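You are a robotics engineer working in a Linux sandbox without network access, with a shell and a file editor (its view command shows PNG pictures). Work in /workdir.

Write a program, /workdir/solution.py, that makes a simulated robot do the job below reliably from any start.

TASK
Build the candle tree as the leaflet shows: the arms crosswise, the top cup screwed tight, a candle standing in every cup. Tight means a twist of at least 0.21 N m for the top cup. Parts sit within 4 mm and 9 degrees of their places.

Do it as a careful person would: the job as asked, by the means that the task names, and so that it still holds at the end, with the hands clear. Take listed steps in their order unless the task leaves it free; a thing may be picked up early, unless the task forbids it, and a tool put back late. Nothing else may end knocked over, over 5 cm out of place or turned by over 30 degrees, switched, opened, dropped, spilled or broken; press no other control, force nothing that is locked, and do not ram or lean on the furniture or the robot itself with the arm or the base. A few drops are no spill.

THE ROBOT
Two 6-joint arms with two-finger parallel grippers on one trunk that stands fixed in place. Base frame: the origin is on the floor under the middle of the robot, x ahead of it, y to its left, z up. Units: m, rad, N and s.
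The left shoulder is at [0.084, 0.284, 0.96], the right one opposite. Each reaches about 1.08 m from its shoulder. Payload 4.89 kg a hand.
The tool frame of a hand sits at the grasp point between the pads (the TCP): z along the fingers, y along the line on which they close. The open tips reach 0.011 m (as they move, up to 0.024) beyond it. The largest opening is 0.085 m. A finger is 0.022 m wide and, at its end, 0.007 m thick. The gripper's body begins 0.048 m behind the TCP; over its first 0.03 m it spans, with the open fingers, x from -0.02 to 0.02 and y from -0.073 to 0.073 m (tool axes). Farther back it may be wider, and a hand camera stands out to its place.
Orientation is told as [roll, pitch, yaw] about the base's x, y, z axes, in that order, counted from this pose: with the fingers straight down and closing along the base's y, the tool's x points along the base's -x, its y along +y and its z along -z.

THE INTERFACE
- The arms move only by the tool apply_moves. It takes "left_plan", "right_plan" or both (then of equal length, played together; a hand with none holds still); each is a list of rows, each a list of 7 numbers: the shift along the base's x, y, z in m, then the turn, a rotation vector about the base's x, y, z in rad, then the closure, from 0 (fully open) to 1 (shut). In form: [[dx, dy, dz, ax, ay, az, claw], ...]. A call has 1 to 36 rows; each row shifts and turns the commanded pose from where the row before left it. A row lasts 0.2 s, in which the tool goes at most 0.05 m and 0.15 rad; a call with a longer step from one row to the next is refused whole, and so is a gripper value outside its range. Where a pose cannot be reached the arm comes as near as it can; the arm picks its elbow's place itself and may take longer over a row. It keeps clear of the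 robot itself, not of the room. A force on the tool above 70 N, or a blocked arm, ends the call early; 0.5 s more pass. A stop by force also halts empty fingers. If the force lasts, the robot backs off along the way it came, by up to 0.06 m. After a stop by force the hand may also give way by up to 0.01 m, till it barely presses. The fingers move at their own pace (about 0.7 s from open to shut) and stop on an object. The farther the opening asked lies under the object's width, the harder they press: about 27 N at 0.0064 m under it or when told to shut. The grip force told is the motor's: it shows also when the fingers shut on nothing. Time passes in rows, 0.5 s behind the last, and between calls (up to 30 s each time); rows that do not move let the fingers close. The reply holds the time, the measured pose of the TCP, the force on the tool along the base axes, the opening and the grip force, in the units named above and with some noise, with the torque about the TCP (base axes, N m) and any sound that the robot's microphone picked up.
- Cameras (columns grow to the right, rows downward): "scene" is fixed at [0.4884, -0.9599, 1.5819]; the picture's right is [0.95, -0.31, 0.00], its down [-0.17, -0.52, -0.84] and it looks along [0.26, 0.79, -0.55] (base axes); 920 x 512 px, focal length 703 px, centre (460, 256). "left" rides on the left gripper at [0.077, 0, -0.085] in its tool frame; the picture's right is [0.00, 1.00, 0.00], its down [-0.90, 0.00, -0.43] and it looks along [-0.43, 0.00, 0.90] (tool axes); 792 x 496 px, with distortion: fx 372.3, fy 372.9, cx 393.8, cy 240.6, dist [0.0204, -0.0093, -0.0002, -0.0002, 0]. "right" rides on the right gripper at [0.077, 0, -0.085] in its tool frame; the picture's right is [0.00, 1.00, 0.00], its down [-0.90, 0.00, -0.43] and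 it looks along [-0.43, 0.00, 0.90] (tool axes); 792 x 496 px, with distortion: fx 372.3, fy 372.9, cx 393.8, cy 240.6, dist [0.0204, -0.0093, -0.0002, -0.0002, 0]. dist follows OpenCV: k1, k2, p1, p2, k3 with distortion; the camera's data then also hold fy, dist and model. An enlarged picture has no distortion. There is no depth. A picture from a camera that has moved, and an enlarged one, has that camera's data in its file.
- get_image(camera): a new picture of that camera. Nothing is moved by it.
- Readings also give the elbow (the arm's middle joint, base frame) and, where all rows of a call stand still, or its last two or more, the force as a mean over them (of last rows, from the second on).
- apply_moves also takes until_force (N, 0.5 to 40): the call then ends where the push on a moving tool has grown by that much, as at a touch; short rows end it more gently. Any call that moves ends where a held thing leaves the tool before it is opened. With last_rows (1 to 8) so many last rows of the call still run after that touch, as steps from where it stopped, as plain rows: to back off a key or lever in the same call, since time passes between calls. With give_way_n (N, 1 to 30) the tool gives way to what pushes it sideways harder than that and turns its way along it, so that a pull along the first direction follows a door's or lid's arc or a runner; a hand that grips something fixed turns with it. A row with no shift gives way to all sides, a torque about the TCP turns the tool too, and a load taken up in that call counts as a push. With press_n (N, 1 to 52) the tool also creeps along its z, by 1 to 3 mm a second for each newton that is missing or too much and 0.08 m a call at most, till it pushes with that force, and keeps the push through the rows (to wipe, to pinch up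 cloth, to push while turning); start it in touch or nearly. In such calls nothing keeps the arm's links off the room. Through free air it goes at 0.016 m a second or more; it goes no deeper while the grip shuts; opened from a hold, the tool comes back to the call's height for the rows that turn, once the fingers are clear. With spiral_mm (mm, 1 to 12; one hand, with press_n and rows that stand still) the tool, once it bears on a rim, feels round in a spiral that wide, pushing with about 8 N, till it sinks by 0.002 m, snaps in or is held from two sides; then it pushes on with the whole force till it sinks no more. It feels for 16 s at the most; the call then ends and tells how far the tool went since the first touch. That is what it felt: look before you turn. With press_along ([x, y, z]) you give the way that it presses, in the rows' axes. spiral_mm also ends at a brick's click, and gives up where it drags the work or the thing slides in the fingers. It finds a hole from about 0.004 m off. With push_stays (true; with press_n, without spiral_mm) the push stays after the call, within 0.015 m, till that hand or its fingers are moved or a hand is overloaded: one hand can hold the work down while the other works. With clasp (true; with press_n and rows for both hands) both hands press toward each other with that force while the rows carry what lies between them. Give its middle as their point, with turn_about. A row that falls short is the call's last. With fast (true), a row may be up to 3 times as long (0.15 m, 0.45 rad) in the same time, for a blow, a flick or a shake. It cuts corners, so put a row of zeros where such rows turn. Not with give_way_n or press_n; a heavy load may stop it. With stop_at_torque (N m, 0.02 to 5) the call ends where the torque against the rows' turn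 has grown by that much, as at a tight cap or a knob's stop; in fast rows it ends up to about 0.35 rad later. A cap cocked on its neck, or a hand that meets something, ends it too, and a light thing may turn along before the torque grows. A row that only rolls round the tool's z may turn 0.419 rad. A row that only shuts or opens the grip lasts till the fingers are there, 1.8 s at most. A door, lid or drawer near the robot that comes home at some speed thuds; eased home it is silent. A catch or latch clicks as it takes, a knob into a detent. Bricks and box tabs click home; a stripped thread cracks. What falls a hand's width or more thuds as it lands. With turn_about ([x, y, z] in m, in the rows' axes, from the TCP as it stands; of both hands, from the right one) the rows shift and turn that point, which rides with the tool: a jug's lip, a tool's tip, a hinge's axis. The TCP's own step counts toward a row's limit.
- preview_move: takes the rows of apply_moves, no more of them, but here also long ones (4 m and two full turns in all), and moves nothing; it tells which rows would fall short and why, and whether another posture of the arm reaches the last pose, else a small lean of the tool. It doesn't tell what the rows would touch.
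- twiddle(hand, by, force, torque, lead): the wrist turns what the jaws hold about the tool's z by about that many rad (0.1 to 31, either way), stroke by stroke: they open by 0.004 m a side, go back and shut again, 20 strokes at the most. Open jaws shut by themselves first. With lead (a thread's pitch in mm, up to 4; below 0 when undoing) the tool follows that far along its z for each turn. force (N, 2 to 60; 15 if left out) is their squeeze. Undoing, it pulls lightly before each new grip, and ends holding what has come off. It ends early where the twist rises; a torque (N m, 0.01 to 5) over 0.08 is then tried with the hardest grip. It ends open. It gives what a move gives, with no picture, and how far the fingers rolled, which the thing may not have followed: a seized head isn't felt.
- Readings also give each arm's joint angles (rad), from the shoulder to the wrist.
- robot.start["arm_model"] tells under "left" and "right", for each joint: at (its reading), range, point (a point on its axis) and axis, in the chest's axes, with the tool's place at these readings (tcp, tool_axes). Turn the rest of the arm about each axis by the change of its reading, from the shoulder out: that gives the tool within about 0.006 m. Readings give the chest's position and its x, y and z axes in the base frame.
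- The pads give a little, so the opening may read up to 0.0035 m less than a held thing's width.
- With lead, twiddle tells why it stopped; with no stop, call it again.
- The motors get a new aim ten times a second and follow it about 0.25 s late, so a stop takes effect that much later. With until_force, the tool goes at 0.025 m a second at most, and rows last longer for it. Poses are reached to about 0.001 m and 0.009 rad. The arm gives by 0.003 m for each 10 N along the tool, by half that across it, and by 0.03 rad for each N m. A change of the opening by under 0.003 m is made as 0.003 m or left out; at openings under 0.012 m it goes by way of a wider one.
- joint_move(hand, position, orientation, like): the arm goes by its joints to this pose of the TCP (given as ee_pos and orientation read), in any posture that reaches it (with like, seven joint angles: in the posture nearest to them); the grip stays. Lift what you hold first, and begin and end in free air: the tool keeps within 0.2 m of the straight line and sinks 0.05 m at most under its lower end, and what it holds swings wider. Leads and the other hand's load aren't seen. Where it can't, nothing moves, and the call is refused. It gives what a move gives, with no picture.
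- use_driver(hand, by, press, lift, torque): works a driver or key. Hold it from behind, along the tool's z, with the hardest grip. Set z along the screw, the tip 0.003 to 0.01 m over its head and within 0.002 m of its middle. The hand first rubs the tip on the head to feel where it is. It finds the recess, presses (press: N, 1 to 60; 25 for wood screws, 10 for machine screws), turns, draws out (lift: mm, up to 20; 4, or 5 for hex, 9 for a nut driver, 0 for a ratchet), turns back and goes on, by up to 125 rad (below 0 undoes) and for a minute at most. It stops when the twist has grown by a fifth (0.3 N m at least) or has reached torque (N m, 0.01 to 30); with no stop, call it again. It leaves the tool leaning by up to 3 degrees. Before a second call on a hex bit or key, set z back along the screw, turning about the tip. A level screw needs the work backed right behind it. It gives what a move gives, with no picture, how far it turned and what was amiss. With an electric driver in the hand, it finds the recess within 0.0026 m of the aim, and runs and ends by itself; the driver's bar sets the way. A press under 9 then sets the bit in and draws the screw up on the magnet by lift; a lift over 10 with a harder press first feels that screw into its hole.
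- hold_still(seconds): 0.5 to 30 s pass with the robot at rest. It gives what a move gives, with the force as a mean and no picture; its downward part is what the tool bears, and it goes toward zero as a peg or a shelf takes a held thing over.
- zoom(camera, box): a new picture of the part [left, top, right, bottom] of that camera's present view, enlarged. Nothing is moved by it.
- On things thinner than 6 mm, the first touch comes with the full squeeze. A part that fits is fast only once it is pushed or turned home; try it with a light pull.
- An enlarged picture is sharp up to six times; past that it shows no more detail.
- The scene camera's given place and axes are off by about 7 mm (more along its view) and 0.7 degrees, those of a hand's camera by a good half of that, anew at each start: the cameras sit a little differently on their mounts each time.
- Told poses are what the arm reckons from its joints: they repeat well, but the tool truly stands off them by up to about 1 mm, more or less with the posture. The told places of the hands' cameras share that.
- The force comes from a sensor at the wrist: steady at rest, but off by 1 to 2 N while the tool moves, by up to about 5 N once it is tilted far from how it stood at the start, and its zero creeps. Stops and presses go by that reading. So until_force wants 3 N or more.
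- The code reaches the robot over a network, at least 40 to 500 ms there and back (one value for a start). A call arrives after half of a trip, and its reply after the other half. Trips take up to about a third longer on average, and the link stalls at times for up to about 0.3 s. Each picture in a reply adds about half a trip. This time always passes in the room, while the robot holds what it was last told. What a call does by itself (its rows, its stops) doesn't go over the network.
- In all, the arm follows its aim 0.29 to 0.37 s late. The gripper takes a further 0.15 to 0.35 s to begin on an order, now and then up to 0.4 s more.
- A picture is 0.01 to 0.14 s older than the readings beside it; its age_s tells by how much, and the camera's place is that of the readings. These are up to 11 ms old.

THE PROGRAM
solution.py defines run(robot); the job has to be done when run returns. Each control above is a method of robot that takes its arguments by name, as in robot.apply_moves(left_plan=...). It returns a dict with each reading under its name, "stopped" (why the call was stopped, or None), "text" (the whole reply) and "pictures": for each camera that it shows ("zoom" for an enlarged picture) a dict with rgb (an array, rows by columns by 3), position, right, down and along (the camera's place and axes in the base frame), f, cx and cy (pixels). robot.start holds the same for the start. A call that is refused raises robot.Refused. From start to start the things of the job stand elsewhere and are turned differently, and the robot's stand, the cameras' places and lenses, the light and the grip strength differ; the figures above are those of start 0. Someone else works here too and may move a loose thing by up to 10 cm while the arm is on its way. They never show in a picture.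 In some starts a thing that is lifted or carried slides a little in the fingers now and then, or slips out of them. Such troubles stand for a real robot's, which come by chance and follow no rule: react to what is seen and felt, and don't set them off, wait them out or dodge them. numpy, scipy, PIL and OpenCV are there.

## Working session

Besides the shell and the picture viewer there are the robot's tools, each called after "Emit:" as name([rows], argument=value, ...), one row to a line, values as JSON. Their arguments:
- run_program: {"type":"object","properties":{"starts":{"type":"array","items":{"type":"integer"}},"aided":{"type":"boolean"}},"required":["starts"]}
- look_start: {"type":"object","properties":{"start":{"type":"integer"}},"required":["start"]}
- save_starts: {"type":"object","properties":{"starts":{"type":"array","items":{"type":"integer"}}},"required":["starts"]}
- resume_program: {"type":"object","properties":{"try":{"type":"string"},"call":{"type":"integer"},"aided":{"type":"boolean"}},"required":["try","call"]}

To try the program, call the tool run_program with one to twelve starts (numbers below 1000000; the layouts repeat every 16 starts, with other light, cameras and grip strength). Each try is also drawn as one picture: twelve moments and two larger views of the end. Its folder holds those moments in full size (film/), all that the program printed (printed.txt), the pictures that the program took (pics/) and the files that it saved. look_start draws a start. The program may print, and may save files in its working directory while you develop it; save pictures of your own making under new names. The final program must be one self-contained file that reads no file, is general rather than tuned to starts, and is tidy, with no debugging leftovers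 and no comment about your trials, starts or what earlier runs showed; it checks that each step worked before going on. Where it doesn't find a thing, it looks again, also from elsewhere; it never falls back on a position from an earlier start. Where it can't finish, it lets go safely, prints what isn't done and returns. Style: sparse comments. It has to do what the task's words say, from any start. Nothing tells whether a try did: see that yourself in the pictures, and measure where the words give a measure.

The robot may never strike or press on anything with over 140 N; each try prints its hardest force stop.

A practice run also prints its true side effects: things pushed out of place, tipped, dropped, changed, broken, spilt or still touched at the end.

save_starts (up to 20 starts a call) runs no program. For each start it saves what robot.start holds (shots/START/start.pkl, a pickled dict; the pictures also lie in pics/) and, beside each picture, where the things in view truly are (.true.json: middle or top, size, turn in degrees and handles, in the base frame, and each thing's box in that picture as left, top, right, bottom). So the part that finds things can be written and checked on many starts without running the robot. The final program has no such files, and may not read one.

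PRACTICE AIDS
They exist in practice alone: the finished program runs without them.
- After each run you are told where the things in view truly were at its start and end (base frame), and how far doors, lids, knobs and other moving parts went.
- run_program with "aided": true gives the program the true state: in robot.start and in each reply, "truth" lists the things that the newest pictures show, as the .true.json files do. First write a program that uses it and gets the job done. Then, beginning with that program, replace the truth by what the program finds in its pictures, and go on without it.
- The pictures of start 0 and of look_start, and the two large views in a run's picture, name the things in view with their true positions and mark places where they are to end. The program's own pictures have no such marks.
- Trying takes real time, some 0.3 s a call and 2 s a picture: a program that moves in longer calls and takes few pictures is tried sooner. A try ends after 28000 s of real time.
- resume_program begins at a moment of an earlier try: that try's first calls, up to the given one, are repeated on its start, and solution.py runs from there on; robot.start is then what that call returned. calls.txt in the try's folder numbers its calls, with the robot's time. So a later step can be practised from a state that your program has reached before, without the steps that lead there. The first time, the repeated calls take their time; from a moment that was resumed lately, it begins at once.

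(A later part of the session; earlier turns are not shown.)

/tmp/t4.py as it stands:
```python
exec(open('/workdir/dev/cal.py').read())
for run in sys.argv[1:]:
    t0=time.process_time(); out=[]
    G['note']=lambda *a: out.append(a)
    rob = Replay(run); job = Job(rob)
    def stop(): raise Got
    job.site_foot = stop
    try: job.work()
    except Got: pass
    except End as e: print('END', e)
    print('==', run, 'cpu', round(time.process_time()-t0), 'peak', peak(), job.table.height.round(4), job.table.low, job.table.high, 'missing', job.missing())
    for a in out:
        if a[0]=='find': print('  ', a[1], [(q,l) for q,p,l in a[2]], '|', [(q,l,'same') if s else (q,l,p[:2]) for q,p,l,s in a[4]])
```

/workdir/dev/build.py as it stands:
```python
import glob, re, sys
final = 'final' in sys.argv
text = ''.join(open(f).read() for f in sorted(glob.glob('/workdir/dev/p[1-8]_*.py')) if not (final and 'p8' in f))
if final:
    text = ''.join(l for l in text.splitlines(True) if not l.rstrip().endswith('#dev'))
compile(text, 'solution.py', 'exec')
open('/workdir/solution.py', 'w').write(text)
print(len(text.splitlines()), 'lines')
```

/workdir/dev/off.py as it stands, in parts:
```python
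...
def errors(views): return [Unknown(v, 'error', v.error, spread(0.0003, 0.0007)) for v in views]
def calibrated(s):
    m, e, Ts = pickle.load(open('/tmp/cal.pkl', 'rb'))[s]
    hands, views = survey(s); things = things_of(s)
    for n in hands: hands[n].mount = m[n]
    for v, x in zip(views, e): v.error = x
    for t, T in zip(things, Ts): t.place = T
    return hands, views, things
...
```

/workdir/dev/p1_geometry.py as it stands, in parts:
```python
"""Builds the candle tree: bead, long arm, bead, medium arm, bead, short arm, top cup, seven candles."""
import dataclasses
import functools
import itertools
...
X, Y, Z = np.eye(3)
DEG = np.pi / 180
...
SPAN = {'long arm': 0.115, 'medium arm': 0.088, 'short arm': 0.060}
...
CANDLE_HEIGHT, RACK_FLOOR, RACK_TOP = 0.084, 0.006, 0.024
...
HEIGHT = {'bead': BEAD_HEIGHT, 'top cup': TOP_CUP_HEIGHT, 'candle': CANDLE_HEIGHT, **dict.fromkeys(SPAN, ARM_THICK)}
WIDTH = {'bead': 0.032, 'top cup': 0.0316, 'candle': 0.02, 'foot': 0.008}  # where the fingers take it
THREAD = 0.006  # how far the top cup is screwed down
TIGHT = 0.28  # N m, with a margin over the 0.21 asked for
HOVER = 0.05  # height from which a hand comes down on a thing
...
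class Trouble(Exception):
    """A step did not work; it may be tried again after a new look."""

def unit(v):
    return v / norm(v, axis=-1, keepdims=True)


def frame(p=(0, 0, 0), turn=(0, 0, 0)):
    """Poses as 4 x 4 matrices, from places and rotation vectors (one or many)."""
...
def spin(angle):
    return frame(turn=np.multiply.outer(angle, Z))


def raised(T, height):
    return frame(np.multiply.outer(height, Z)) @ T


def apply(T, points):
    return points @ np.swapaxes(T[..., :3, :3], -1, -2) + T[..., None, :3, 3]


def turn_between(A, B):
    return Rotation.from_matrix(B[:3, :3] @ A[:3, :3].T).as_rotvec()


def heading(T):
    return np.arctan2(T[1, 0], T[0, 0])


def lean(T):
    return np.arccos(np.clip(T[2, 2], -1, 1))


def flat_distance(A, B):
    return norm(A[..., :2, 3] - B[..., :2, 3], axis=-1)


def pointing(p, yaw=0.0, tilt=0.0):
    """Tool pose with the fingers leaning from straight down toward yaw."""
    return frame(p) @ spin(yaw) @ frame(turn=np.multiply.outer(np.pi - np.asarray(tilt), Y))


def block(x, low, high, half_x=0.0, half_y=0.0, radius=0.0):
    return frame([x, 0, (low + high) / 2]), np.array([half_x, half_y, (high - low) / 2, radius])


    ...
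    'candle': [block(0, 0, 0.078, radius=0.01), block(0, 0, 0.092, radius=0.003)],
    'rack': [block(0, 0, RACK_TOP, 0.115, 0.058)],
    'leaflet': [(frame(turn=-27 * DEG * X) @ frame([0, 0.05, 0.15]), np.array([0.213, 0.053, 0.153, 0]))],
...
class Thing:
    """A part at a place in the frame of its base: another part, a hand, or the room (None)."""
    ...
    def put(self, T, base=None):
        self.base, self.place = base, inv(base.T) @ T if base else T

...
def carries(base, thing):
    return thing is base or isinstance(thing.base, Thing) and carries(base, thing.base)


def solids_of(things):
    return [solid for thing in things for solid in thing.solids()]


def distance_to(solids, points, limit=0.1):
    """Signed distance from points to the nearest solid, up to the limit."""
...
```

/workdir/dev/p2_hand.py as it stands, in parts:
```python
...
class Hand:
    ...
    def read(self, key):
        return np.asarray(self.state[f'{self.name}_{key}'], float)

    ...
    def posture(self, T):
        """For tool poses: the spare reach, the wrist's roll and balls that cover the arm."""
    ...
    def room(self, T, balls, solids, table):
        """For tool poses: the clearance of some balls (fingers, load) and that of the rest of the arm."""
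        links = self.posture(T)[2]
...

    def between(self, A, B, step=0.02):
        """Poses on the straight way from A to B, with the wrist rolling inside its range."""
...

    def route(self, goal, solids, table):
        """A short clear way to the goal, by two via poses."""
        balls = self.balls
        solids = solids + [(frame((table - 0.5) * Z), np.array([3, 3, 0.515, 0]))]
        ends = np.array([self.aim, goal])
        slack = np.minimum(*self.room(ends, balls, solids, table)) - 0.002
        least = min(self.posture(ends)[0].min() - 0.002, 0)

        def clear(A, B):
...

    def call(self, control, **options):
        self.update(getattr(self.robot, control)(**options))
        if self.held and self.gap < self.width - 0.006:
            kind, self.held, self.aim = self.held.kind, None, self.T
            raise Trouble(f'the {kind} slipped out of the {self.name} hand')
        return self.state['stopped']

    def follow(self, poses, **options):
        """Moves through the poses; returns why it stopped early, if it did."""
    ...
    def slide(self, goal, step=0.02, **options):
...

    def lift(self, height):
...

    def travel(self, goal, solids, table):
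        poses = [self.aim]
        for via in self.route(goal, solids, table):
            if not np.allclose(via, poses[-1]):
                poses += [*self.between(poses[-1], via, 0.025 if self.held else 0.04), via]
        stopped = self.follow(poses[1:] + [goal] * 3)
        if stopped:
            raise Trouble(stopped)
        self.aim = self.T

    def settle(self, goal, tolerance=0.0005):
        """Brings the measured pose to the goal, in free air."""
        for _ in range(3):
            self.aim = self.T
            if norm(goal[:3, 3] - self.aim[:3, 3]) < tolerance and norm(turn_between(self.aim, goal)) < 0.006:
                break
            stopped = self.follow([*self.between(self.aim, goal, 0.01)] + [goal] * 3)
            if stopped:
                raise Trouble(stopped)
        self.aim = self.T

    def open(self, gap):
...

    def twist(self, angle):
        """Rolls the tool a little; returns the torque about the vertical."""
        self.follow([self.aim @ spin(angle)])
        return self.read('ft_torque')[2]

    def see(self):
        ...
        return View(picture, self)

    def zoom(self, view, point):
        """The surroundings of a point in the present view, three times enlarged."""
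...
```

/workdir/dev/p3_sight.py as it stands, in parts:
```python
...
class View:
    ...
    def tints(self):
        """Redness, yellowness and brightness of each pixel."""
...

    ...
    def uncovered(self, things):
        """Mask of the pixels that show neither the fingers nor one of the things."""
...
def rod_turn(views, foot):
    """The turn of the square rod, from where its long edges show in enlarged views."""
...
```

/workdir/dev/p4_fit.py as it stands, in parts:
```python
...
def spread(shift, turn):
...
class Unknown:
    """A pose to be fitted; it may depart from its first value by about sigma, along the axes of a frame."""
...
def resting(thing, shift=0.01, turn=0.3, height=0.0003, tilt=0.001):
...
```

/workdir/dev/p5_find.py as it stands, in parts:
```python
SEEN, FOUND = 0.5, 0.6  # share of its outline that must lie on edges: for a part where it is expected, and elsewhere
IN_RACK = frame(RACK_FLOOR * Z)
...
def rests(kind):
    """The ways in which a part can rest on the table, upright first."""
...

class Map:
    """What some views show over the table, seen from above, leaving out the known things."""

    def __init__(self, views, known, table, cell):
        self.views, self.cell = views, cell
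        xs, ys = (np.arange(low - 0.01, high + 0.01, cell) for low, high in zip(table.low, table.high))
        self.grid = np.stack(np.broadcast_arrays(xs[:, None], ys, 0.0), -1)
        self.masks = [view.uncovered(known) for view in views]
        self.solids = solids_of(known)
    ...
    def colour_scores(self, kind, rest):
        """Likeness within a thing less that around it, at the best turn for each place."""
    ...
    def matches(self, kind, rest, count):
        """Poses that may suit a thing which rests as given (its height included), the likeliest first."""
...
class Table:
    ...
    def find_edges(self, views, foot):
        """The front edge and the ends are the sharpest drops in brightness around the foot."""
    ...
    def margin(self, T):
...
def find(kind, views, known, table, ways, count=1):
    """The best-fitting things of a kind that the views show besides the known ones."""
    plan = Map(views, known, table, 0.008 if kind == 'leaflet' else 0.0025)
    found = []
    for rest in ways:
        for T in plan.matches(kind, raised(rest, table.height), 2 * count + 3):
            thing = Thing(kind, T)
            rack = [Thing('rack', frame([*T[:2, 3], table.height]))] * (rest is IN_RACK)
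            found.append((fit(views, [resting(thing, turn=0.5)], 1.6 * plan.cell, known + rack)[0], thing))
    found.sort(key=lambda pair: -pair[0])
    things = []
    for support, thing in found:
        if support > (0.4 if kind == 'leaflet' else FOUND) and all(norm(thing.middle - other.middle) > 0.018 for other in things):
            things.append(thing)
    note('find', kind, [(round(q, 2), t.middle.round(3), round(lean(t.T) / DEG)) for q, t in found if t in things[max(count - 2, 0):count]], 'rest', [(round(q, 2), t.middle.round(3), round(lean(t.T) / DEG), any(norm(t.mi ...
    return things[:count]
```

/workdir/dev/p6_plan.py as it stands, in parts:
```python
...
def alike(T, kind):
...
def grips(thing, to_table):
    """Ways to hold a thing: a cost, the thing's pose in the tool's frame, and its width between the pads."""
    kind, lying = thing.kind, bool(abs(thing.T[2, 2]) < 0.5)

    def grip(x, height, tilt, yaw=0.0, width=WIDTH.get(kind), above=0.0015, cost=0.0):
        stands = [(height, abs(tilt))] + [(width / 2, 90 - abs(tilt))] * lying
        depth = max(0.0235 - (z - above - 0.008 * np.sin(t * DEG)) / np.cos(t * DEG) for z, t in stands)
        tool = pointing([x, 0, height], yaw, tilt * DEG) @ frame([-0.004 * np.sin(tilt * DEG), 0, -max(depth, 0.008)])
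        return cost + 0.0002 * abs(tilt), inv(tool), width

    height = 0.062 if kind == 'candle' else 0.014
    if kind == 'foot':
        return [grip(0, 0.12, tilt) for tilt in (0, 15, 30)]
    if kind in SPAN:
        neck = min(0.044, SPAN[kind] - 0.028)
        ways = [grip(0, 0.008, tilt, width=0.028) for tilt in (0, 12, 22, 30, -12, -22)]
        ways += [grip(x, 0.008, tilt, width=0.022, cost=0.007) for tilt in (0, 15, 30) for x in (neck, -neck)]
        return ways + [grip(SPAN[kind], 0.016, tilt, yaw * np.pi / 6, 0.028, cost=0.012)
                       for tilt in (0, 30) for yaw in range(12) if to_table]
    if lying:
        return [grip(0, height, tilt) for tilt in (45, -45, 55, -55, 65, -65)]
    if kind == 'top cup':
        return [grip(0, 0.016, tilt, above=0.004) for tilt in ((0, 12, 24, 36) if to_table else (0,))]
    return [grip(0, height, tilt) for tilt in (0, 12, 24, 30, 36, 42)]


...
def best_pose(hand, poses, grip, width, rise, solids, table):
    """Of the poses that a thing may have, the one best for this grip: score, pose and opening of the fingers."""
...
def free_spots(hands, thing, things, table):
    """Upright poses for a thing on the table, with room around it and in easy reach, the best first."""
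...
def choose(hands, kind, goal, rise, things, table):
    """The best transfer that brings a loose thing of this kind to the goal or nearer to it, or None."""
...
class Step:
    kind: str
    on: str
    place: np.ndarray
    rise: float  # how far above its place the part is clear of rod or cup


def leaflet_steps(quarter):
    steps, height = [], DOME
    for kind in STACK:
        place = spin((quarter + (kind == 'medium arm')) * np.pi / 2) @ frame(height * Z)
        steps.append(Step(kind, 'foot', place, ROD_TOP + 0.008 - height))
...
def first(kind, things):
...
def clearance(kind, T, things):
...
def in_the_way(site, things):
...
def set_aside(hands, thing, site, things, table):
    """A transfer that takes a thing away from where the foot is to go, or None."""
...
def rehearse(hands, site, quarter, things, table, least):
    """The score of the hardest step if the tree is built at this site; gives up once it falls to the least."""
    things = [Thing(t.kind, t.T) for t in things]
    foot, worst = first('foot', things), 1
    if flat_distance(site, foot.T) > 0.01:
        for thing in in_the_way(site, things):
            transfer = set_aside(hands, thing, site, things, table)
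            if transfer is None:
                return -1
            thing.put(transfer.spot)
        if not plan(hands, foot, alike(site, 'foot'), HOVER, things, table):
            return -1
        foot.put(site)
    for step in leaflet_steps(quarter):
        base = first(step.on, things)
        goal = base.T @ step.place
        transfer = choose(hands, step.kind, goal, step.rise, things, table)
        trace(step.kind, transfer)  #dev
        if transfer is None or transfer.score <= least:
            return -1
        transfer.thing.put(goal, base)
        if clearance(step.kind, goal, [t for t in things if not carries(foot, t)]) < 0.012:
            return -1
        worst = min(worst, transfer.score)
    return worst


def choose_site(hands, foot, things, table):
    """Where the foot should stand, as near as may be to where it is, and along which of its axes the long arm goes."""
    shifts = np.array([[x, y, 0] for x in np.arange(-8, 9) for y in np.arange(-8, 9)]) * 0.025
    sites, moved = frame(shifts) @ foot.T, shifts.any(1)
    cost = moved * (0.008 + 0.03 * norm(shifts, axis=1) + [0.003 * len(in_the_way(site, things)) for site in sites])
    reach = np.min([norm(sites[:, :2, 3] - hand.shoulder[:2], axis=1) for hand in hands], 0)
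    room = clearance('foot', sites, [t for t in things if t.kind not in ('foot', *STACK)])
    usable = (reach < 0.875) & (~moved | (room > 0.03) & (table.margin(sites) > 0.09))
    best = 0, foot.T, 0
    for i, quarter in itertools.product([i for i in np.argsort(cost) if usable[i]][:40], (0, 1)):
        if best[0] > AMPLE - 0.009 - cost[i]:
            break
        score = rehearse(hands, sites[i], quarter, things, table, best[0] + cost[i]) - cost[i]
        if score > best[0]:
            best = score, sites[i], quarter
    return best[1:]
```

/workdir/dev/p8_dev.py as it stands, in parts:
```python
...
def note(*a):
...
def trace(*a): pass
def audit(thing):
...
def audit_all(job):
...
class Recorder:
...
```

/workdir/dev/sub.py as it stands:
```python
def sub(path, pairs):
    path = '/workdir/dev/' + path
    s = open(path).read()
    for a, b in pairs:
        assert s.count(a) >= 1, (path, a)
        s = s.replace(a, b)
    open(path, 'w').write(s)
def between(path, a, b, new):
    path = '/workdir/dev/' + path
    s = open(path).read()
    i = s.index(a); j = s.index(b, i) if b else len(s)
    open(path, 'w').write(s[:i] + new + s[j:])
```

```bash
cd /workdir && cat > /tmp/e1.py <<'E'
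exec(open('dev/sub.py').read())
sub('p1_geometry.py', [("import dataclasses\n", "import contextlib\nimport dataclasses\n"), ("TIGHT = 0.28", "TIGHT = 0.3")])
between('p2_hand.py', "    def route(self", "    def call(self", '''    def route(self, goal, solids, table, room):
        """A short way to the goal by two via poses, with so much room (less near its ends), or None."""
        balls = self.balls
        solids = solids + [(frame((table - 0.5) * Z), np.array([3, 3, 0.515, 0]))]
        ends = np.array([self.aim, goal])
        slack = np.minimum(*self.room(ends, balls, solids, table)) - 0.002
        least = min(self.posture(ends)[0].min() - 0.002, 0)

        def clear(A, B):
            T = self.between(A, B, 0.015)
            needed = (slack + room / 0.09 * norm(T[:, None, :3, 3] - ends[:, :3, 3], axis=2)).min(1)
            return (self.posture(T)[0] > least).all() and \\
                (np.minimum(*self.room(T, balls, solids, table)) >= np.minimum(needed, room)).all()

        shifts = np.array([[back, aside, up] for back in (0, -0.06, -0.14, -0.25) for aside in (0, -0.12, 0.12, -0.24, 0.24)
                           for up in (0, 0.03, 0.06, 0.1, 0.14, 0.19, 0.25)])
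        outs, ins = (frame(shifts @ spin(np.arctan2(*(T[1::-1, 3] - self.shoulder[1::-1])))[:3, :3].T) @ T for T in ends)
        legs = norm(shifts, axis=1)
        length = 1.2 * (legs[:, None] + legs) + norm(outs[:, None, :3, 3] - ins[:, :3, 3], axis=2)
        leaves = functools.cache(lambda i: clear(self.aim, outs[i]))
        arrives = functools.cache(lambda j: clear(ins[j], goal))
        pairs = zip(*np.unravel_index(np.argsort(length, axis=None), length.shape))
        for i, j in itertools.islice(((i, j) for i, j in pairs if leaves(i) and arrives(j)), 1500):
            if clear(outs[i], ins[j]):
                return [outs[i], ins[j], goal]
        return None

''')
sub('p2_hand.py', [('''        poses = [self.aim]
        for via in self.route(goal, solids, table):
''', '''        vias = self.route(goal, solids, table, 0.018) or self.route(goal, solids, table, 0.005)
        if not vias:
            raise Trouble(f'no clear way for the {self.name} hand')
        poses = [self.aim]
        for via in vias:
'''), ("tolerance=0.0005", "tolerance=0.0008"),
('''            raise Trouble(f'the {kind} slipped''', '''            raise Slip(f'the {kind} slipped'''),
('''    def twist(self''', '''    def feel_in(self, push):
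        """Pushes down and feels round till the held part sinks."""
        self.follow([self.aim] * 2, press_n=push, spiral_mm=4, press_along=[0, 0, -1])
        self.aim = self.T

    def twist(self''')])
sub('p1_geometry.py', [('''def unit(v):''', '''class Slip(Trouble):
    """The held part has left the fingers."""


def unit(v):''')])
sub('p5_find.py', [('''            found.append((fit(views, [resting(thing, turn=0.5)], 1.6 * plan.cell, known + rack)[0], thing))
''', '''            support, = fit(views, [resting(thing, turn=0.5)], 1.6 * plan.cell, known + rack)
            if table.margin(frame(thing.middle)) > 0.015:
                found.append((support - 0.03 * (lean(rest) > 1), thing))
''')])
sub('p6_plan.py', [('''        ways += [grip(x, 0.008, tilt, width=0.022, cost=0.007) for tilt in (0, 15, 30) for x in (neck, -neck)]
        return ways + [grip(SPAN[kind], 0.016, tilt, yaw * np.pi / 6, 0.028, cost=0.012)
                       for tilt in (0, 30) for yaw in range(12) if to_table]
''', '''        ways += [grip(x, 0.008, tilt, width=0.022, cost=0.007) for tilt in (0, 15, 30) for x in (neck, -neck)]
        return ways + [grip(SPAN[kind], 0.02, tilt, yaw * np.pi / 6, 0.028, above=0.013, cost=0.012)
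                       for tilt in (0, 20) for yaw in range(12) if to_table]
'''),
('''        transfer = choose(hands, step.kind, goal, step.rise, things, table)
        trace(step.kind, transfer)  #dev
''', '''        if not any(t.kind == step.kind and t.base is None for t in things):
            things.append(Thing(step.kind, goal))
            things[-1].put(goal, base)
            continue
        transfer = choose(hands, step.kind, goal, step.rise, things, table)
        trace(step.kind, transfer)  #dev
'''),
('''    best = 0, foot.T, 0
    for i, quarter in itertools.product([i for i in np.argsort(cost) if usable[i]][:40], (0, 1)):
''', '''    order = [i for i in np.argsort(cost) if usable[i]][:40]
    best = 0, next((sites[i] for i in order if reach[i] < 0.8), foot.T), 0
    for i, quarter in itertools.product(order, (0, 1)):
''')])
E
python /tmp/e1.py && cat > dev/p7_job.py <<'E'


KIT = {'leaflet': 1, 'long arm': 1, 'medium arm': 1, 'short arm': 1, 'candle': 7, 'top cup': 1, 'bead': 3}
SCAN = [(0.74, 0.46), (0.96, 0.46), (0.96, 0.12), (0.74, 0.12), (0.74, -0.38), (0.96, -0.35), (0.88, -0.06)]


class Job:
    def __init__(self, robot):
        self.troubles = Trouble, robot.Refused
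        self.hands = [Hand(robot, 'left'), Hand(robot, 'right')]
        self.table = Table()
        self.things = []  # all that is known, but for what a hand holds
        self.steps = leaflet_steps(0)
        self.calibrated = self.tight = self.checked = False

    @property
    def foot(self):
        return first('foot', self.things)

    @property
    def tree(self):
        return [thing for thing in self.things if carries(self.foot, thing)]

    @property
    def near_hand(self):
        return self.hands[int(self.foot.T[1, 3] < 0)]

    def undone(self):
        def done(step):
            return any(t.kind == step.kind and t.base and t.base.kind == step.on and norm((t.place - step.place)[:3, 3]) < 0.01
                       for t in self.things)
        return [step for step in self.steps if not done(step)]

    def missing(self):
        counts = {kind: count - sum(t.kind == kind for t in self.things) for kind, count in KIT.items()}
        return {kind: count for kind, count in counts.items() if count > 0}

    # Getting about

    def park(self, hand):
        if flat_distance(hand.aim, hand.home) > 0.01:
            hand.travel(hand.home, solids_of(self.things), self.table.height)

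    def go(self, hand, goal):
        self.park(self.hands[hand is self.hands[0]])
        hand.travel(goal, solids_of(self.things), self.table.height)

    def first_clear(self, hand, poses, room):
        poses = np.array(poses)
        clear = np.minimum(*hand.room(poses, hand.balls, solids_of(self.things), self.table.height)) > room
        return next(iter(poses[clear & (hand.posture(poses)[0] > 0.002)]), None)

    # Looking

    def look_at(self, hand, point, distance, roll=0.0, tilt=0):
        """A view of a point, or none if the camera can't be brought there."""
        toward = np.arctan2(*(point - hand.shoulder)[1::-1])
        poses = []
        for more_tilt, farther in itertools.product((0, 8, 16, 24, 32, 40), (0, 0.04, 0.08)):
            T = pointing([0, 0, 0], toward, (tilt + more_tilt) * DEG) @ spin(roll)
            poses.append(frame(point - apply(T @ hand.camera, (distance + farther) * Z[None])[0]) @ T)
        pose = self.first_clear(hand, [T for T in poses if T[2, 3] > self.table.height + 0.17] or poses, 0.025)
        if pose is None:
            return []
        self.go(hand, pose)
        return [hand.see()]

    def scan(self, roll):
        for hand in self.hands:
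            if hand.gap < 0.04:
                hand.open(0.05)
        return [view for x, y in SCAN
                for view in self.look_at(self.hands[y < 0], np.array([x, y, self.table.height]), 0.43, roll, -10)]

    def circle_foot(self, hands):
        """Views of the foot from several sides, and enlarged ones of its rod."""
        views, zooms = [], []
        for hand, (roll, tilt) in itertools.product(hands, ((-1.6, 0), (0, 25), (1.6, 0))):
            for view in self.look_at(hand, self.foot.T[:3, 3] + 0.08 * Z, 0.25, roll, tilt):
                views.append(view)
                zooms += [hand.zoom(view, self.foot.T[:3, 3] + 0.1 * Z)] if roll else []
        return views, zooms

    def circle_tree(self):
        return [view for roll in (-1, 0, 1) for view in self.look_at(self.near_hand, self.foot.T[:3, 3] + 0.13 * Z, 0.3, roll, 10)]

    def calibrate(self, views):
        """Finds the table's height, the foot and the other things, and how the cameras sit on their mounts."""
        for hand in self.hands:
            hand.wood = np.median(np.concatenate([v.tints()[v.uncovered([]) > 0][::20] for v in views if v.hand is hand]), 0)
        mounts = [Unknown(hand, 'mount', hand.mount, spread(0.004, 0.008)) for hand in self.hands]
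        plan = Map(views, [], Table(), 0.005)
        height = max(np.arange(0.6, 0.9, 0.01), key=lambda h: plan.colour_scores('foot', frame(h * Z))[0].max())
        self.things = [Thing('foot', T) for T in plan.matches('foot', frame(height * Z), 1)]
        if not self.things or fit(views, [resting(self.foot, turn=0.001, height=0.02)], 0.015, shared=mounts)[0] < SEEN:
            raise Trouble('the foot is not in sight')
        self.table.height = self.foot.T[2, 3]
        self.table.find_edges(views, self.foot)
        self.things += find('leaflet', views, self.things, self.table, rests('leaflet'))
        near, zooms = self.circle_foot(self.hands[::-1])
        views = views + near
        shared = mounts + [Unknown(view, 'error', view.error, spread(0.0003, 0.0007)) for view in views]
        if fit(views, [resting(self.foot, turn=0.001, height=0.01)], 0.012, shared=mounts)[0] < SEEN:
            raise Trouble('the foot has moved')
        self.foot.put(frame(self.foot.T[:3, 3], rod_turn(zooms, self.foot) * Z))
        fit(views, [resting(self.foot, turn=0.001, height=0.01)], 0.003, shared=shared)
        self.table.height = self.foot.T[2, 3]
        self.find_missing(views)
        parts = [resting(t, turn=0.001 if t is self.foot else 0.1) for t in self.things if t.kind in ('foot', *HEIGHT)]
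        fit(views, parts, 0.002, self.things, shared, level=0.005)
        self.table.height = self.foot.T[2, 3]
        self.calibrated = True
        note('calibrated', self.table.height, self.table.low, self.table.high, [np.r_[h.mount[:3, 3], turn_between(np.eye(4), h.mount)] * 1000 for h in self.hands])  #dev

    def find_missing(self, views):
        for kind, count in self.missing().items():
            if kind == 'candle':
                self.find_racked(views, count)
            if kind in self.missing() and (kind != 'candle' or first('rack', self.things)):
                self.things += find(kind, views, self.things, self.table, rests(kind), self.missing()[kind])

    def find_racked(self, views, count):
        """The rack is told by the candles that stand in it."""
        others = [t for t in self.things if t.kind != 'rack']
        ways = [IN_RACK] + rests('candle') * (len(others) < len(self.things))
        self.things += [t for t in find('candle', views, others, self.table, ways, count) if racked(t, self.table)]
        feet = np.array([t.T[:3, 3] for t in self.things if racked(t, self.table)])
        rack = [t for t in self.things if t.kind == 'rack']
        if len(feet) == KIT['candle'] or len(feet) and distance_to(solids_of(rack), feet).max() > 0:
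            middle, (length, width), turn = cv2.minAreaRect(np.float32(feet[:, :2]))
            self.things = [t for t in self.things if t not in rack]
            self.things.append(Thing('rack', frame([*middle, self.table.height], (turn + 90 * (length < width)) * DEG * Z)))

    def sight_tree(self, views, turn=0.003):
        """Corrects the places of the foot and of what it bears; returns how well each was seen."""
        parts = [resting(t, 0.003, turn) if t is self.foot else resting(t, 0.0005, 0.05 if t.kind in SPAN else 0.001)
                 for t in self.tree]
        support = dict(zip(self.tree, fit(views, parts, 0.003, self.things)))
        note('  tree', [(t.kind, round(q, 2), (u.change[:3] * 1000).round(1).tolist(), round(u.change[5] / DEG, 1)) for (t, q), u in zip(support.items(), parts) if q])  #dev
        return support

    def sight_turn(self, views, most=90):
        """Finds how far the tree has turned, by its arms."""
        def match(T):
            arms = [Thing(t.kind, T @ t.place) for t in self.tree if t.kind in SPAN]
            return sum(fit(views, [resting(arm, 0.001, 0.02) for arm in arms], 0.004))

        self.foot.put(max(self.foot.T @ spin(np.arange(-most, most, 5) * DEG), key=match))
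        return self.sight_tree(views, 0.1)

    def find_foot(self, views):
        """Finds the foot again after it was moved; its turn is told by the arms, or else by the rod."""
        foot = self.foot
        plan = Map(views, [t for t in self.things if t.kind in ('rack', 'leaflet')], self.table, 0.0025)
        for T in plan.matches('foot', frame(self.table.height * Z), 1):
            foot.put(frame(T[:3, 3], heading(foot.T) * Z))
        fit(views, [resting(foot, turn=0.001)], 0.01, self.things)
        near, zooms = self.circle_foot([self.near_hand])
        fit(near, [resting(foot, turn=0.001)], 0.003, self.things)
        if first('long arm', self.tree):
            self.sight_turn(near)
        else:
            foot.put(foot.T @ spin((rod_turn(zooms, foot) - heading(foot.T) + np.pi / 4) % (np.pi / 2) - np.pi / 4))
        if self.sight_tree(near)[foot] < SEEN:
            raise Trouble('the foot is not in sight')

    def inspect_tree(self):
        """Notes from near by which cups have their candles, and whether a lost part has dropped into its place."""
        views = self.circle_tree()
        support = self.sight_tree(views)
        self.things = [t for t in self.things if t.kind != 'candle' or support.get(t, 1) > SEEN]
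        for step in [step for i, step in enumerate(self.undone()) if i == 0 or step.kind == 'candle']:
            if step.kind in self.missing() and step.kind != 'top cup' and first(step.on, self.tree):
                thing = step.fulfilled(self.tree)
                seen, = fit(views, [resting(thing, 0.0005, 0.05)], 0.002, self.things)
                note('  adopt', step.kind, round(seen, 2))  #dev
                self.things += [thing] * (seen > SEEN)
        return support

    def take_stock(self, views):
        """Forgets what is no longer where it was, and looks for it."""
        support = self.sight_tree(views)
        if support[self.foot] < SEEN or support.get(first('long arm', self.tree), 1) < SEEN:
            self.find_foot(views)
        loose = [t for t in self.things if t.base is None and t.kind in HEIGHT]
        if loose:
            support = dict(zip(loose, fit(views, [resting(t, 0.002, 0.03) for t in loose], 0.002, self.things)))
            note('  stock', [(t.kind, round(q, 2)) for t, q in support.items()])  #dev
            self.things = [t for t in self.things if support.get(t, 1) > SEEN]
        self.find_missing(views)
        if self.missing() or first('candle', self.tree):
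            self.inspect_tree()
            self.find_missing(views)

    def look_around(self, roll):
        views = self.scan(roll)
        if self.calibrated:
            self.take_stock(views)
        else:
            self.calibrate(views)
        if self.missing():
            self.find_missing(views + self.scan(1.2 if roll <= 0 else -1.2))
        audit_all(self)  #dev

    def sight_loose(self, hand, thing):
        unknown = resting(thing, 0.003, 0.001 if thing is self.foot else 0.05)
        support, = fit([hand.see()], [unknown], 0.003, self.things)
        note('  loose', thing.kind, round(support, 2), unknown.change[:3] * 1000, round(unknown.change[5] / DEG, 1), audit(thing))  #dev
        if support < SEEN:
            raise Trouble(f'the {thing.kind} is not where it was')

    def sight_held(self, hand, view):
        """Measures how the part lies in the fingers; it may have slid along the pads."""
        thing, before, results = hand.held, hand.held.place, []
        for x, z in itertools.product((0, -0.0035, 0.0035, -0.007, 0.007), repeat=2):
            thing.place = frame([x, 0, z]) @ before
            unknown = Unknown(thing, 'place', hand.T @ frame(0.01 * Z), spread([0.001, 0.0004, 0.001], [0.004, 0.03, 0.01]))
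            results.append((fit([view], [unknown], 0.002, self.things)[0] - 0.03 * bool(results), thing.place))
            if results[0][0] > 0.7:
                break
        support, thing.place = max(results, key=lambda result: result[0])
        note('  held', thing.kind, round(support, 2), (thing.place - before)[:3, 3] * 1000, turn_between(before, thing.place) / DEG, audit(thing))  #dev

    # Handling

    def take(self, transfer):
        hand, thing = transfer.hand, transfer.thing
        note('take', thing.kind, hand.name, round(transfer.score, 3), 'tilt', round(180 - lean(transfer.grip) / DEG), transfer.opening, transfer.width, transfer.source[:3, 3], 'relay' * (transfer.spot is not None))  #dev
        thing.put(transfer.source)
        hand.open(transfer.opening)
        self.go(hand, raised(thing.T @ inv(transfer.grip), HOVER))
        self.sight_loose(hand, thing)
        try:
            hand.settle(raised(thing.T @ inv(transfer.grip), HOVER), 0.0015)
            hand.slide(thing.T @ inv(transfer.grip), 0.005, until_force=6)
            self.sight_loose(hand, thing)
            if norm((hand.T - thing.T @ inv(transfer.grip))[:3, 3]) > 0.004:
                raise Trouble(f'the fingers could not get around the {thing.kind}')
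            hand.settle(thing.T @ inv(transfer.grip), 0.001)
            hand.open(0)
            if abs(hand.gap - transfer.width) > 0.004:
                raise Trouble(f'the fingers did not close on the {thing.kind}')
        except Trouble:
            hand.open(transfer.opening)
            hand.lift(HOVER)
            raise
        self.things.remove(thing)
        height = max((0.035, 0.025), key=lambda h: min(clearance(thing.kind, raised(thing.T, h), self.things), 0.005))
        thing.put(thing.T, hand)
        thing.place[1, 3] = transfer.grip[1, 3]
        hand.held, hand.width = thing, hand.gap
        hand.lift(height)

    def lower(self, hand, goal, push=None):
        """Lowers the held part till it touches, feeling its way in with a push if given; returns the height left."""
        def left():
            note('  lower short', round((hand.held.T - goal)[2, 3] * 1000, 1), (hand.held.T - goal)[:2, 3] * 1000)  #dev
            return (hand.held.T - goal)[2, 3]

        for _ in range(4):
            before = (hand.held.T - goal)[2, 3]
            hand.slide(raised(hand.aim, -before - 0.003), 0.003, until_force=4)
            if push and left() > 0.003:
                hand.feel_in(push)
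            if not 0.003 < left() < before - 0.001:
                break
        if 0.003 < left() < 0.012 and hand.held.kind != 'foot':
            self.sight_held(hand, hand.see())
        return left()

    def let_go(self, hand, opening, rise, T, base=None):
        thing, hand.held = hand.held, None
        thing.put(T, base)
        self.things.append(thing)
        hand.open(opening)
        hand.lift(max(rise, HOVER))

    def set_down(self, hand, spots):
        """Puts the held part on the first of the spots that the hand can get to."""
        thing = hand.held
        for spot in spots:
            _, goal, opening = best_pose(hand, alike(spot, thing.kind), thing.place, hand.width, 0, solids_of(self.things), self.table)
            if goal is not None:
                break
        else:
            raise Trouble(f'no place to put the {thing.kind} down')
        self.go(hand, raised(goal @ inv(thing.place), 0.03))
        if thing.kind != 'foot':
            self.sight_held(hand, hand.see())
        hand.settle(raised(goal @ inv(thing.place), 0.02))
        if self.lower(hand, goal) > 0.006:
            hand.lift(0.03)
            self.things.append(Thing('obstacle', goal))
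            raise Trouble(f'something is under the {thing.kind}')
        self.let_go(hand, opening, 0, goal)
        self.sight_loose(hand, thing)

    def mount(self, hand, step):
        """Brings the held part to its place on the tree."""
        thing, base = hand.held, first(step.on, self.things)
        goals = alike(base.T @ step.place, step.kind)
        if step.kind == 'top cup':
            goals = goals[np.abs(hand.posture(goals @ inv(thing.place))[1] + 2.3) < 0.3]
        _, goal, opening = best_pose(hand, goals, thing.place, hand.width, step.rise, solids_of(self.things), self.table)
        if goal is None:
            raise Trouble(f'the {step.kind} lies badly in the fingers')
        place = inv(base.T) @ goal
        if not any(self.insert(hand, step, base, place @ spin(turn * DEG)) for turn in (0, 4, -4)):
            raise Trouble(f'the {step.kind} does not go to its place')
        if step.kind == 'top cup':
            self.screw(hand, base.T @ place)
            support = self.sight_turn([hand.see()], 45)[thing]
        else:
            self.let_go(hand, opening, step.rise, base.T @ place, base)
            support = self.sight_tree([hand.see()])[thing]
        note('  placed', round(support, 2), audit(thing))  #dev
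        if support < SEEN and not self.tight_on(thing):
            self.things.remove(thing)
            raise Trouble(f'the {step.kind} is not seen in its place')

    def tight_on(self, thing):
        return self.tight and thing.kind == 'top cup'

    def insert(self, hand, step, base, place):
        """Lines the held part up over its place and lowers it; if it doesn't go in, lifts it off again."""
        thing = hand.held

        def above(height):
            return raised(base.T @ place @ inv(thing.place), step.rise + height)

        beside = self.first_clear(hand, [above(up) @ frame(side * Y) for up in (0.008, 0.025) for side in (0.035, -0.035)], 0.006)
        views = []
        for pose in [above(0.004)] if beside is None else [beside, above(0.004)]:
            self.go(hand, pose)
            views.append(hand.see())
            self.sight_held(hand, views[-1])
            if self.sight_tree(views)[base] < SEEN:
                raise Trouble(f'the {base.kind} is not where it was')
        note('  base', audit(base))  #dev
        hand.settle(above(0))
        screwed = step.kind == 'top cup'
        try:
            if self.lower(hand, raised(base.T @ place, THREAD * screwed), 5 if step.kind == 'candle' else 7) < 0.004:
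                if not screwed or self.engage(hand):
                    return True
        except Slip:
            hand.open(hand.width + 0.008)
            hand.lift((above(0.02) - hand.T)[2, 3])
            raise
        hand.lift((above(0.004) - hand.T)[2, 3])
        return False

    def engage(self, hand):
        """Turns the top cup onto its thread under a light push; tells whether it then withstands a light pull."""
        hand.follow(hand.aim @ spin(np.linspace(0.1, 4.8, 36)), press_n=6)
        hand.aim = hand.T
        hand.follow([hand.aim] * 2)
        holds = hand.slide(raised(hand.aim, 0.008), 0.001, until_force=9)
        note('  engage', bool(holds), hand.read('force'))  #dev
        if holds:
            hand.slide(raised(hand.aim, 0.0003 * hand.read('force')[2]))
        else:
            hand.lift(0.012)
            hand.follow(hand.aim @ spin(np.linspace(-0.1, -4.8, 36)))
        return bool(holds)

    def screw(self, hand, T):
        cup, hand.held = hand.held, None
        cup.put(T, self.foot)
        self.things.append(cup)
        for _ in range(6):
            stopped = hand.call('twiddle', hand=hand.name, by=31, force=15, lead=1.0)
            hand.aim = hand.T
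            if stopped and self.tighten(hand):
                self.tight = True
                break
        hand.lift(HOVER)

    def tighten(self, hand):
        """Turns the top cup by small steps till the wrist feels enough twist; a push keeps the foot from turning."""
        hand.open(WIDTH['top cup'] + 0.012)
        unloaded, start = np.mean([hand.twist(0) for _ in range(4)]), hand.aim
        hand.open(0)
        hand.follow([raised(start, -0.003)])
        torques = [0, 0]
        while len(torques) < 26 and min(torques[-2:]) < TIGHT:
            torques.append(hand.twist(np.clip((TIGHT - torques[-1]) / 5, 0.012, 0.04)) - unloaded)
        note('  torques', np.array(torques), unloaded, hand.read('force'))  #dev
        hand.follow([raised(hand.aim, 0.003)])
        hand.open(WIDTH['top cup'] + 0.012)
        return min(torques[-2:]) >= TIGHT

    # The job

    def bring(self, transfer, spot=None):
        if transfer is None:
            raise Trouble('the foot cannot be brought within reach')
        self.take(transfer)
        self.set_down(transfer.hand, [transfer.spot if spot is None else spot])

    def site_foot(self):
        """Moves the foot, if need be, to where the whole tree is within reach."""
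        foot = self.foot
        site, quarter = choose_site(self.hands, foot, self.things, self.table)
        note('site', (site - foot.T)[:2, 3], quarter, heading(foot.T) / DEG)  #dev
        if flat_distance(site, foot.T) > 0.01:
            for thing in in_the_way(site, self.things):
                self.bring(set_aside(self.hands, thing, site, self.things, self.table))
            try:
                self.bring(plan(self.hands, foot, alike(site, 'foot'), 0, self.things, self.table), site)
            except Slip:
                foot.put(frame([*foot.T[:2, 3], self.table.height], heading(foot.T) * Z))
                self.things.append(foot)
                self.calibrated = False
                raise
            foot.put(frame(foot.T[:3, 3], heading(site) * Z))
        self.steps = leaflet_steps(quarter)

    def do(self, step):
        goal = first(step.on, self.things).T @ step.place
        transfer = choose(self.hands, step.kind, goal, step.rise, self.things, self.table)
        if transfer is None:
            raise Trouble(f'no {step.kind} can be brought to its place')
        if transfer.spot is None:
            self.take(transfer)
            self.mount(transfer.hand, step)
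        else:
            self.bring(transfer)

    def check(self):
        support = self.inspect_tree()
        if self.undone() or min(support[t] for t in support if t.kind in SPAN) < SEEN:
            raise Trouble('a part is not seen in its place')
        self.checked = True

    def empty(self, hand):
        if hand.held:
            self.set_down(hand, itertools.islice(free_spots(self.hands, hand.held, self.things, self.table), 30))

    def work(self):
        """Does the steps; after a trouble it takes a new look and goes on, as long as that gets it further."""
        tries, left = 0, len(self.steps)
        while tries < 5 and not self.checked:
            try:
                for hand in self.hands:
                    self.empty(hand)
                self.look_around((0, 0, 0.7, -0.7, 0)[tries])
                if len(self.tree) == 1:
                    self.site_foot()
                while self.undone():
                    self.do(self.undone()[0])
                self.check()
            except self.troubles as trouble:
                print(f'Trouble: {trouble}')
                note('TROUBLE', trouble)  #dev
                tries, left = 1 if len(self.undone()) < left else tries + 1, min(left, len(self.undone()))

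    def leave(self):
        for hand in self.hands:
            with contextlib.suppress(*self.troubles):
                self.empty(hand)
            with contextlib.suppress(*self.troubles):
                if hand.held:
                    self.lower(hand, frame(self.table.height * Z))
                    self.let_go(hand, hand.width + 0.01, 0, hand.held.T)
                self.park(hand)

    def report(self):
        for step in self.undone():
            print(f'Not done: {step.kind} on the {step.on}')
        if not self.tight:
            print('Not done: screwing the top cup tight')
        print('The candle tree is built.' if self.checked and self.tight else 'The candle tree is not finished.')


def run(robot):
    robot = Recorder(robot)  #dev
    job = Job(robot)
    job.work()
    job.leave()
    job.report()
E
cat > /tmp/e2.py <<'E'
exec(open('dev/sub.py').read())
sub('p1_geometry.py', [("    'rack': [block", "    'obstacle': [block(0, 0, 0.03, radius=0.04)],\n    'rack': [block")])
sub('p5_find.py', [("class Map:", '''def racked(thing, table):
    return thing.kind == 'candle' and thing.base is None and lean(thing.T) < 0.5 and thing.T[2, 3] > table.height + RACK_FLOOR / 2


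class Map:''')])
sub('p6_plan.py', [('''clear of rod or cup
''', '''clear of rod or cup

    def fulfilled(self, things):
        thing = Thing(self.kind, self.place)
        thing.base = first(self.on, things)
        return thing
'''), ('''            things.append(Thing(step.kind, goal))
            things[-1].put(goal, base)
''', '''            things.append(step.fulfilled(things))
''')])
E
python /tmp/e2.py; python dev/build.py; grep -h "placed" runs/014*/log.txt | awk '{print $2}' | sort -n | head -20 | tr '\n' ' '; grep -h -B1 "placed 0.5" runs/014*/log.txt | cut -c1-100 | head
```

```text
1578 lines
0.64 0.64 0.65 0.65 0.65 0.65 0.65 0.66 0.66 0.66 0.66 0.67 0.68 0.68 0.68 0.68 0.68 0.69 0.69 0.7 
```

```bash
cd /workdir && cat > /tmp/e3.py <<'E'
exec(open('dev/sub.py').read())
sub('p1_geometry.py', [('''    """The held part has left the fingers."""
''', '''    def __init__(self, hand, thing):
        super().__init__(f'the {thing.kind} slipped out of the {hand.name} hand')
        self.hand, self.thing = hand, thing
''')])
between('p2_hand.py', "        if self.held and self.gap < self.width", "        return self.state['stopped']", '''        if self.held and (self.gap < self.width - 0.006 or 'left the tool' in (self.state['stopped'] or '')):
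            thing, self.held, self.aim = self.held, None, self.T
            raise Slip(self, thing)
''')
sub('p7_job.py', [('''        for hand in self.hands:
            if hand.gap < 0.04:
                hand.open(0.05)
        return [view for x, y''', '''        return [view for x, y'''),
('''        try:
            if self.lower(hand, raised(base.T @ place, THREAD * screwed), 5 if step.kind == 'candle' else 7) < 0.004:
                if not screwed or self.engage(hand):
                    return True
        except Slip:
            hand.open(hand.width + 0.008)
            hand.lift((above(0.02) - hand.T)[2, 3])
            raise
''', '''        if self.lower(hand, raised(base.T @ place, THREAD * screwed), 5 if step.kind == 'candle' else 7) < 0.004:
            if not screwed or self.engage(hand):
                return True
'''),
('''            try:
                self.bring(plan(self.hands, foot, alike(site, 'foot'), 0, self.things, self.table), site)
            except Slip:
                foot.put(frame([*foot.T[:2, 3], self.table.height], heading(foot.T) * Z))
                self.things.append(foot)
                self.calibrated = False
                raise
''', '''            self.bring(plan(self.hands, foot, alike(site, 'foot'), 0, self.things, self.table), site)
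'''),
('''        if support < SEEN and not self.tight_on(thing):''', '''        if support < SEEN and not (step.kind == 'top cup' and self.tight):'''),
('''    def tight_on(self, thing):
        return self.tight and thing.kind == 'top cup'

''', ''),
('''    def work(self):''', '''    def back_off(self, hand, lost):
        """After a slip: frees the fingers and takes them straight up, as far as there is room."""
        hand.open(hand.width + 0.008)
        if lost.kind == 'foot':
            lost.put(frame([*lost.T[:2, 3], self.table.height], heading(lost.T) * Z))
            self.things.append(lost)
        way = raised(hand.aim, np.arange(1, 16) * 0.01)
        hand.follow(list(itertools.takewhile(lambda T: self.first_clear(hand, [T], -0.002) is not None, way)))

    def work(self):'''),
('''                note('TROUBLE', trouble)  #dev
''', '''                note('TROUBLE', trouble)  #dev
                if isinstance(trouble, Slip):
                    self.back_off(trouble.hand, trouble.thing)
''')])
E
python /tmp/e3.py; python dev/build.py; python /tmp/t4.py runs/014_start{22,26} 2>&1 | cut -c1-300; python -m pyflakes solution.py 2>/dev/null | head
```

```text
1574 lines
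END (34, 'apply_moves')
== runs/014_start22 cpu 27 peak 207 0.7386 [ 0.58 -0.58] [1.3  0.62] missing {'candle': 1}
   leaflet [(0.76, 0)] | [(0.64, 0, array([1.186, 0.033])), (0.22, 0, array([1.181, 0.131]))]
   long arm [(0.75, 0)] | [(0.49, 0, array([0.862, 0.268])), (0.42, 180, 'same')]
   medium arm [(0.73, 0)] | [(0.41, 0, array([0.842, 0.223])), (0.39, 180, 'same')]
   short arm [(0.72, 0)] | [(0.45, 180, 'same'), (0.43, 90, 'same')]
   candle [(0.7, 0)] | [(0.51, 0, array([ 0.806, -0.37 ])), (0.43, 0, array([ 0.799, -0.348]))]
   candle [] | [(0.54, 0, array([ 0.806, -0.37 ])), (0.4, 90, array([ 0.869, -0.56 ]))]
   top cup [(0.72, 0)] | [(0.59, 180, 'same'), (0.46, 90, 'same')]
   bead [(0.74, 0), (0.66, 0)] | [(0.6, 90, 'same'), (0.6, 90, 'same')]
== runs/014_start26 cpu 28 peak 222 0.7393 [ 0.58 -0.63] [1.3  0.57] missing {}
   leaflet [(0.76, 0)] | [(0.54, 0, array([1.113, 0.063])), (0.5, 0, array([ 1.115, -0.03 ]))]
   long arm [(0.76, 0)] | [(0.53, 0, array([0.943, 0.219])), (0.41, 0, array([0.662, 0.054]))]
   medium arm [(0.79, 0)] | [(0.49, 180, 'same'), (0.43, 0, array([0.913, 0.215]))]
   short arm [(0.75, 0)] | [(0.47, 180, 'same'), (0.43, 90, 'same')]
   candle [(0.71, 0), (0.69, 0)] | [(0.39, 0, array([ 0.87, -0.28])), (0.38, 0, array([ 0.795, -0.33 ]))]
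   top cup [(0.73, 0)] | [(0.6, 180, 'same'), (0.44, 90, 'same')]
   bead [(0.74, 0), (0.73, 0)] | [(0.6, 90, 'same'), (0.6, 90, 'same')]
```

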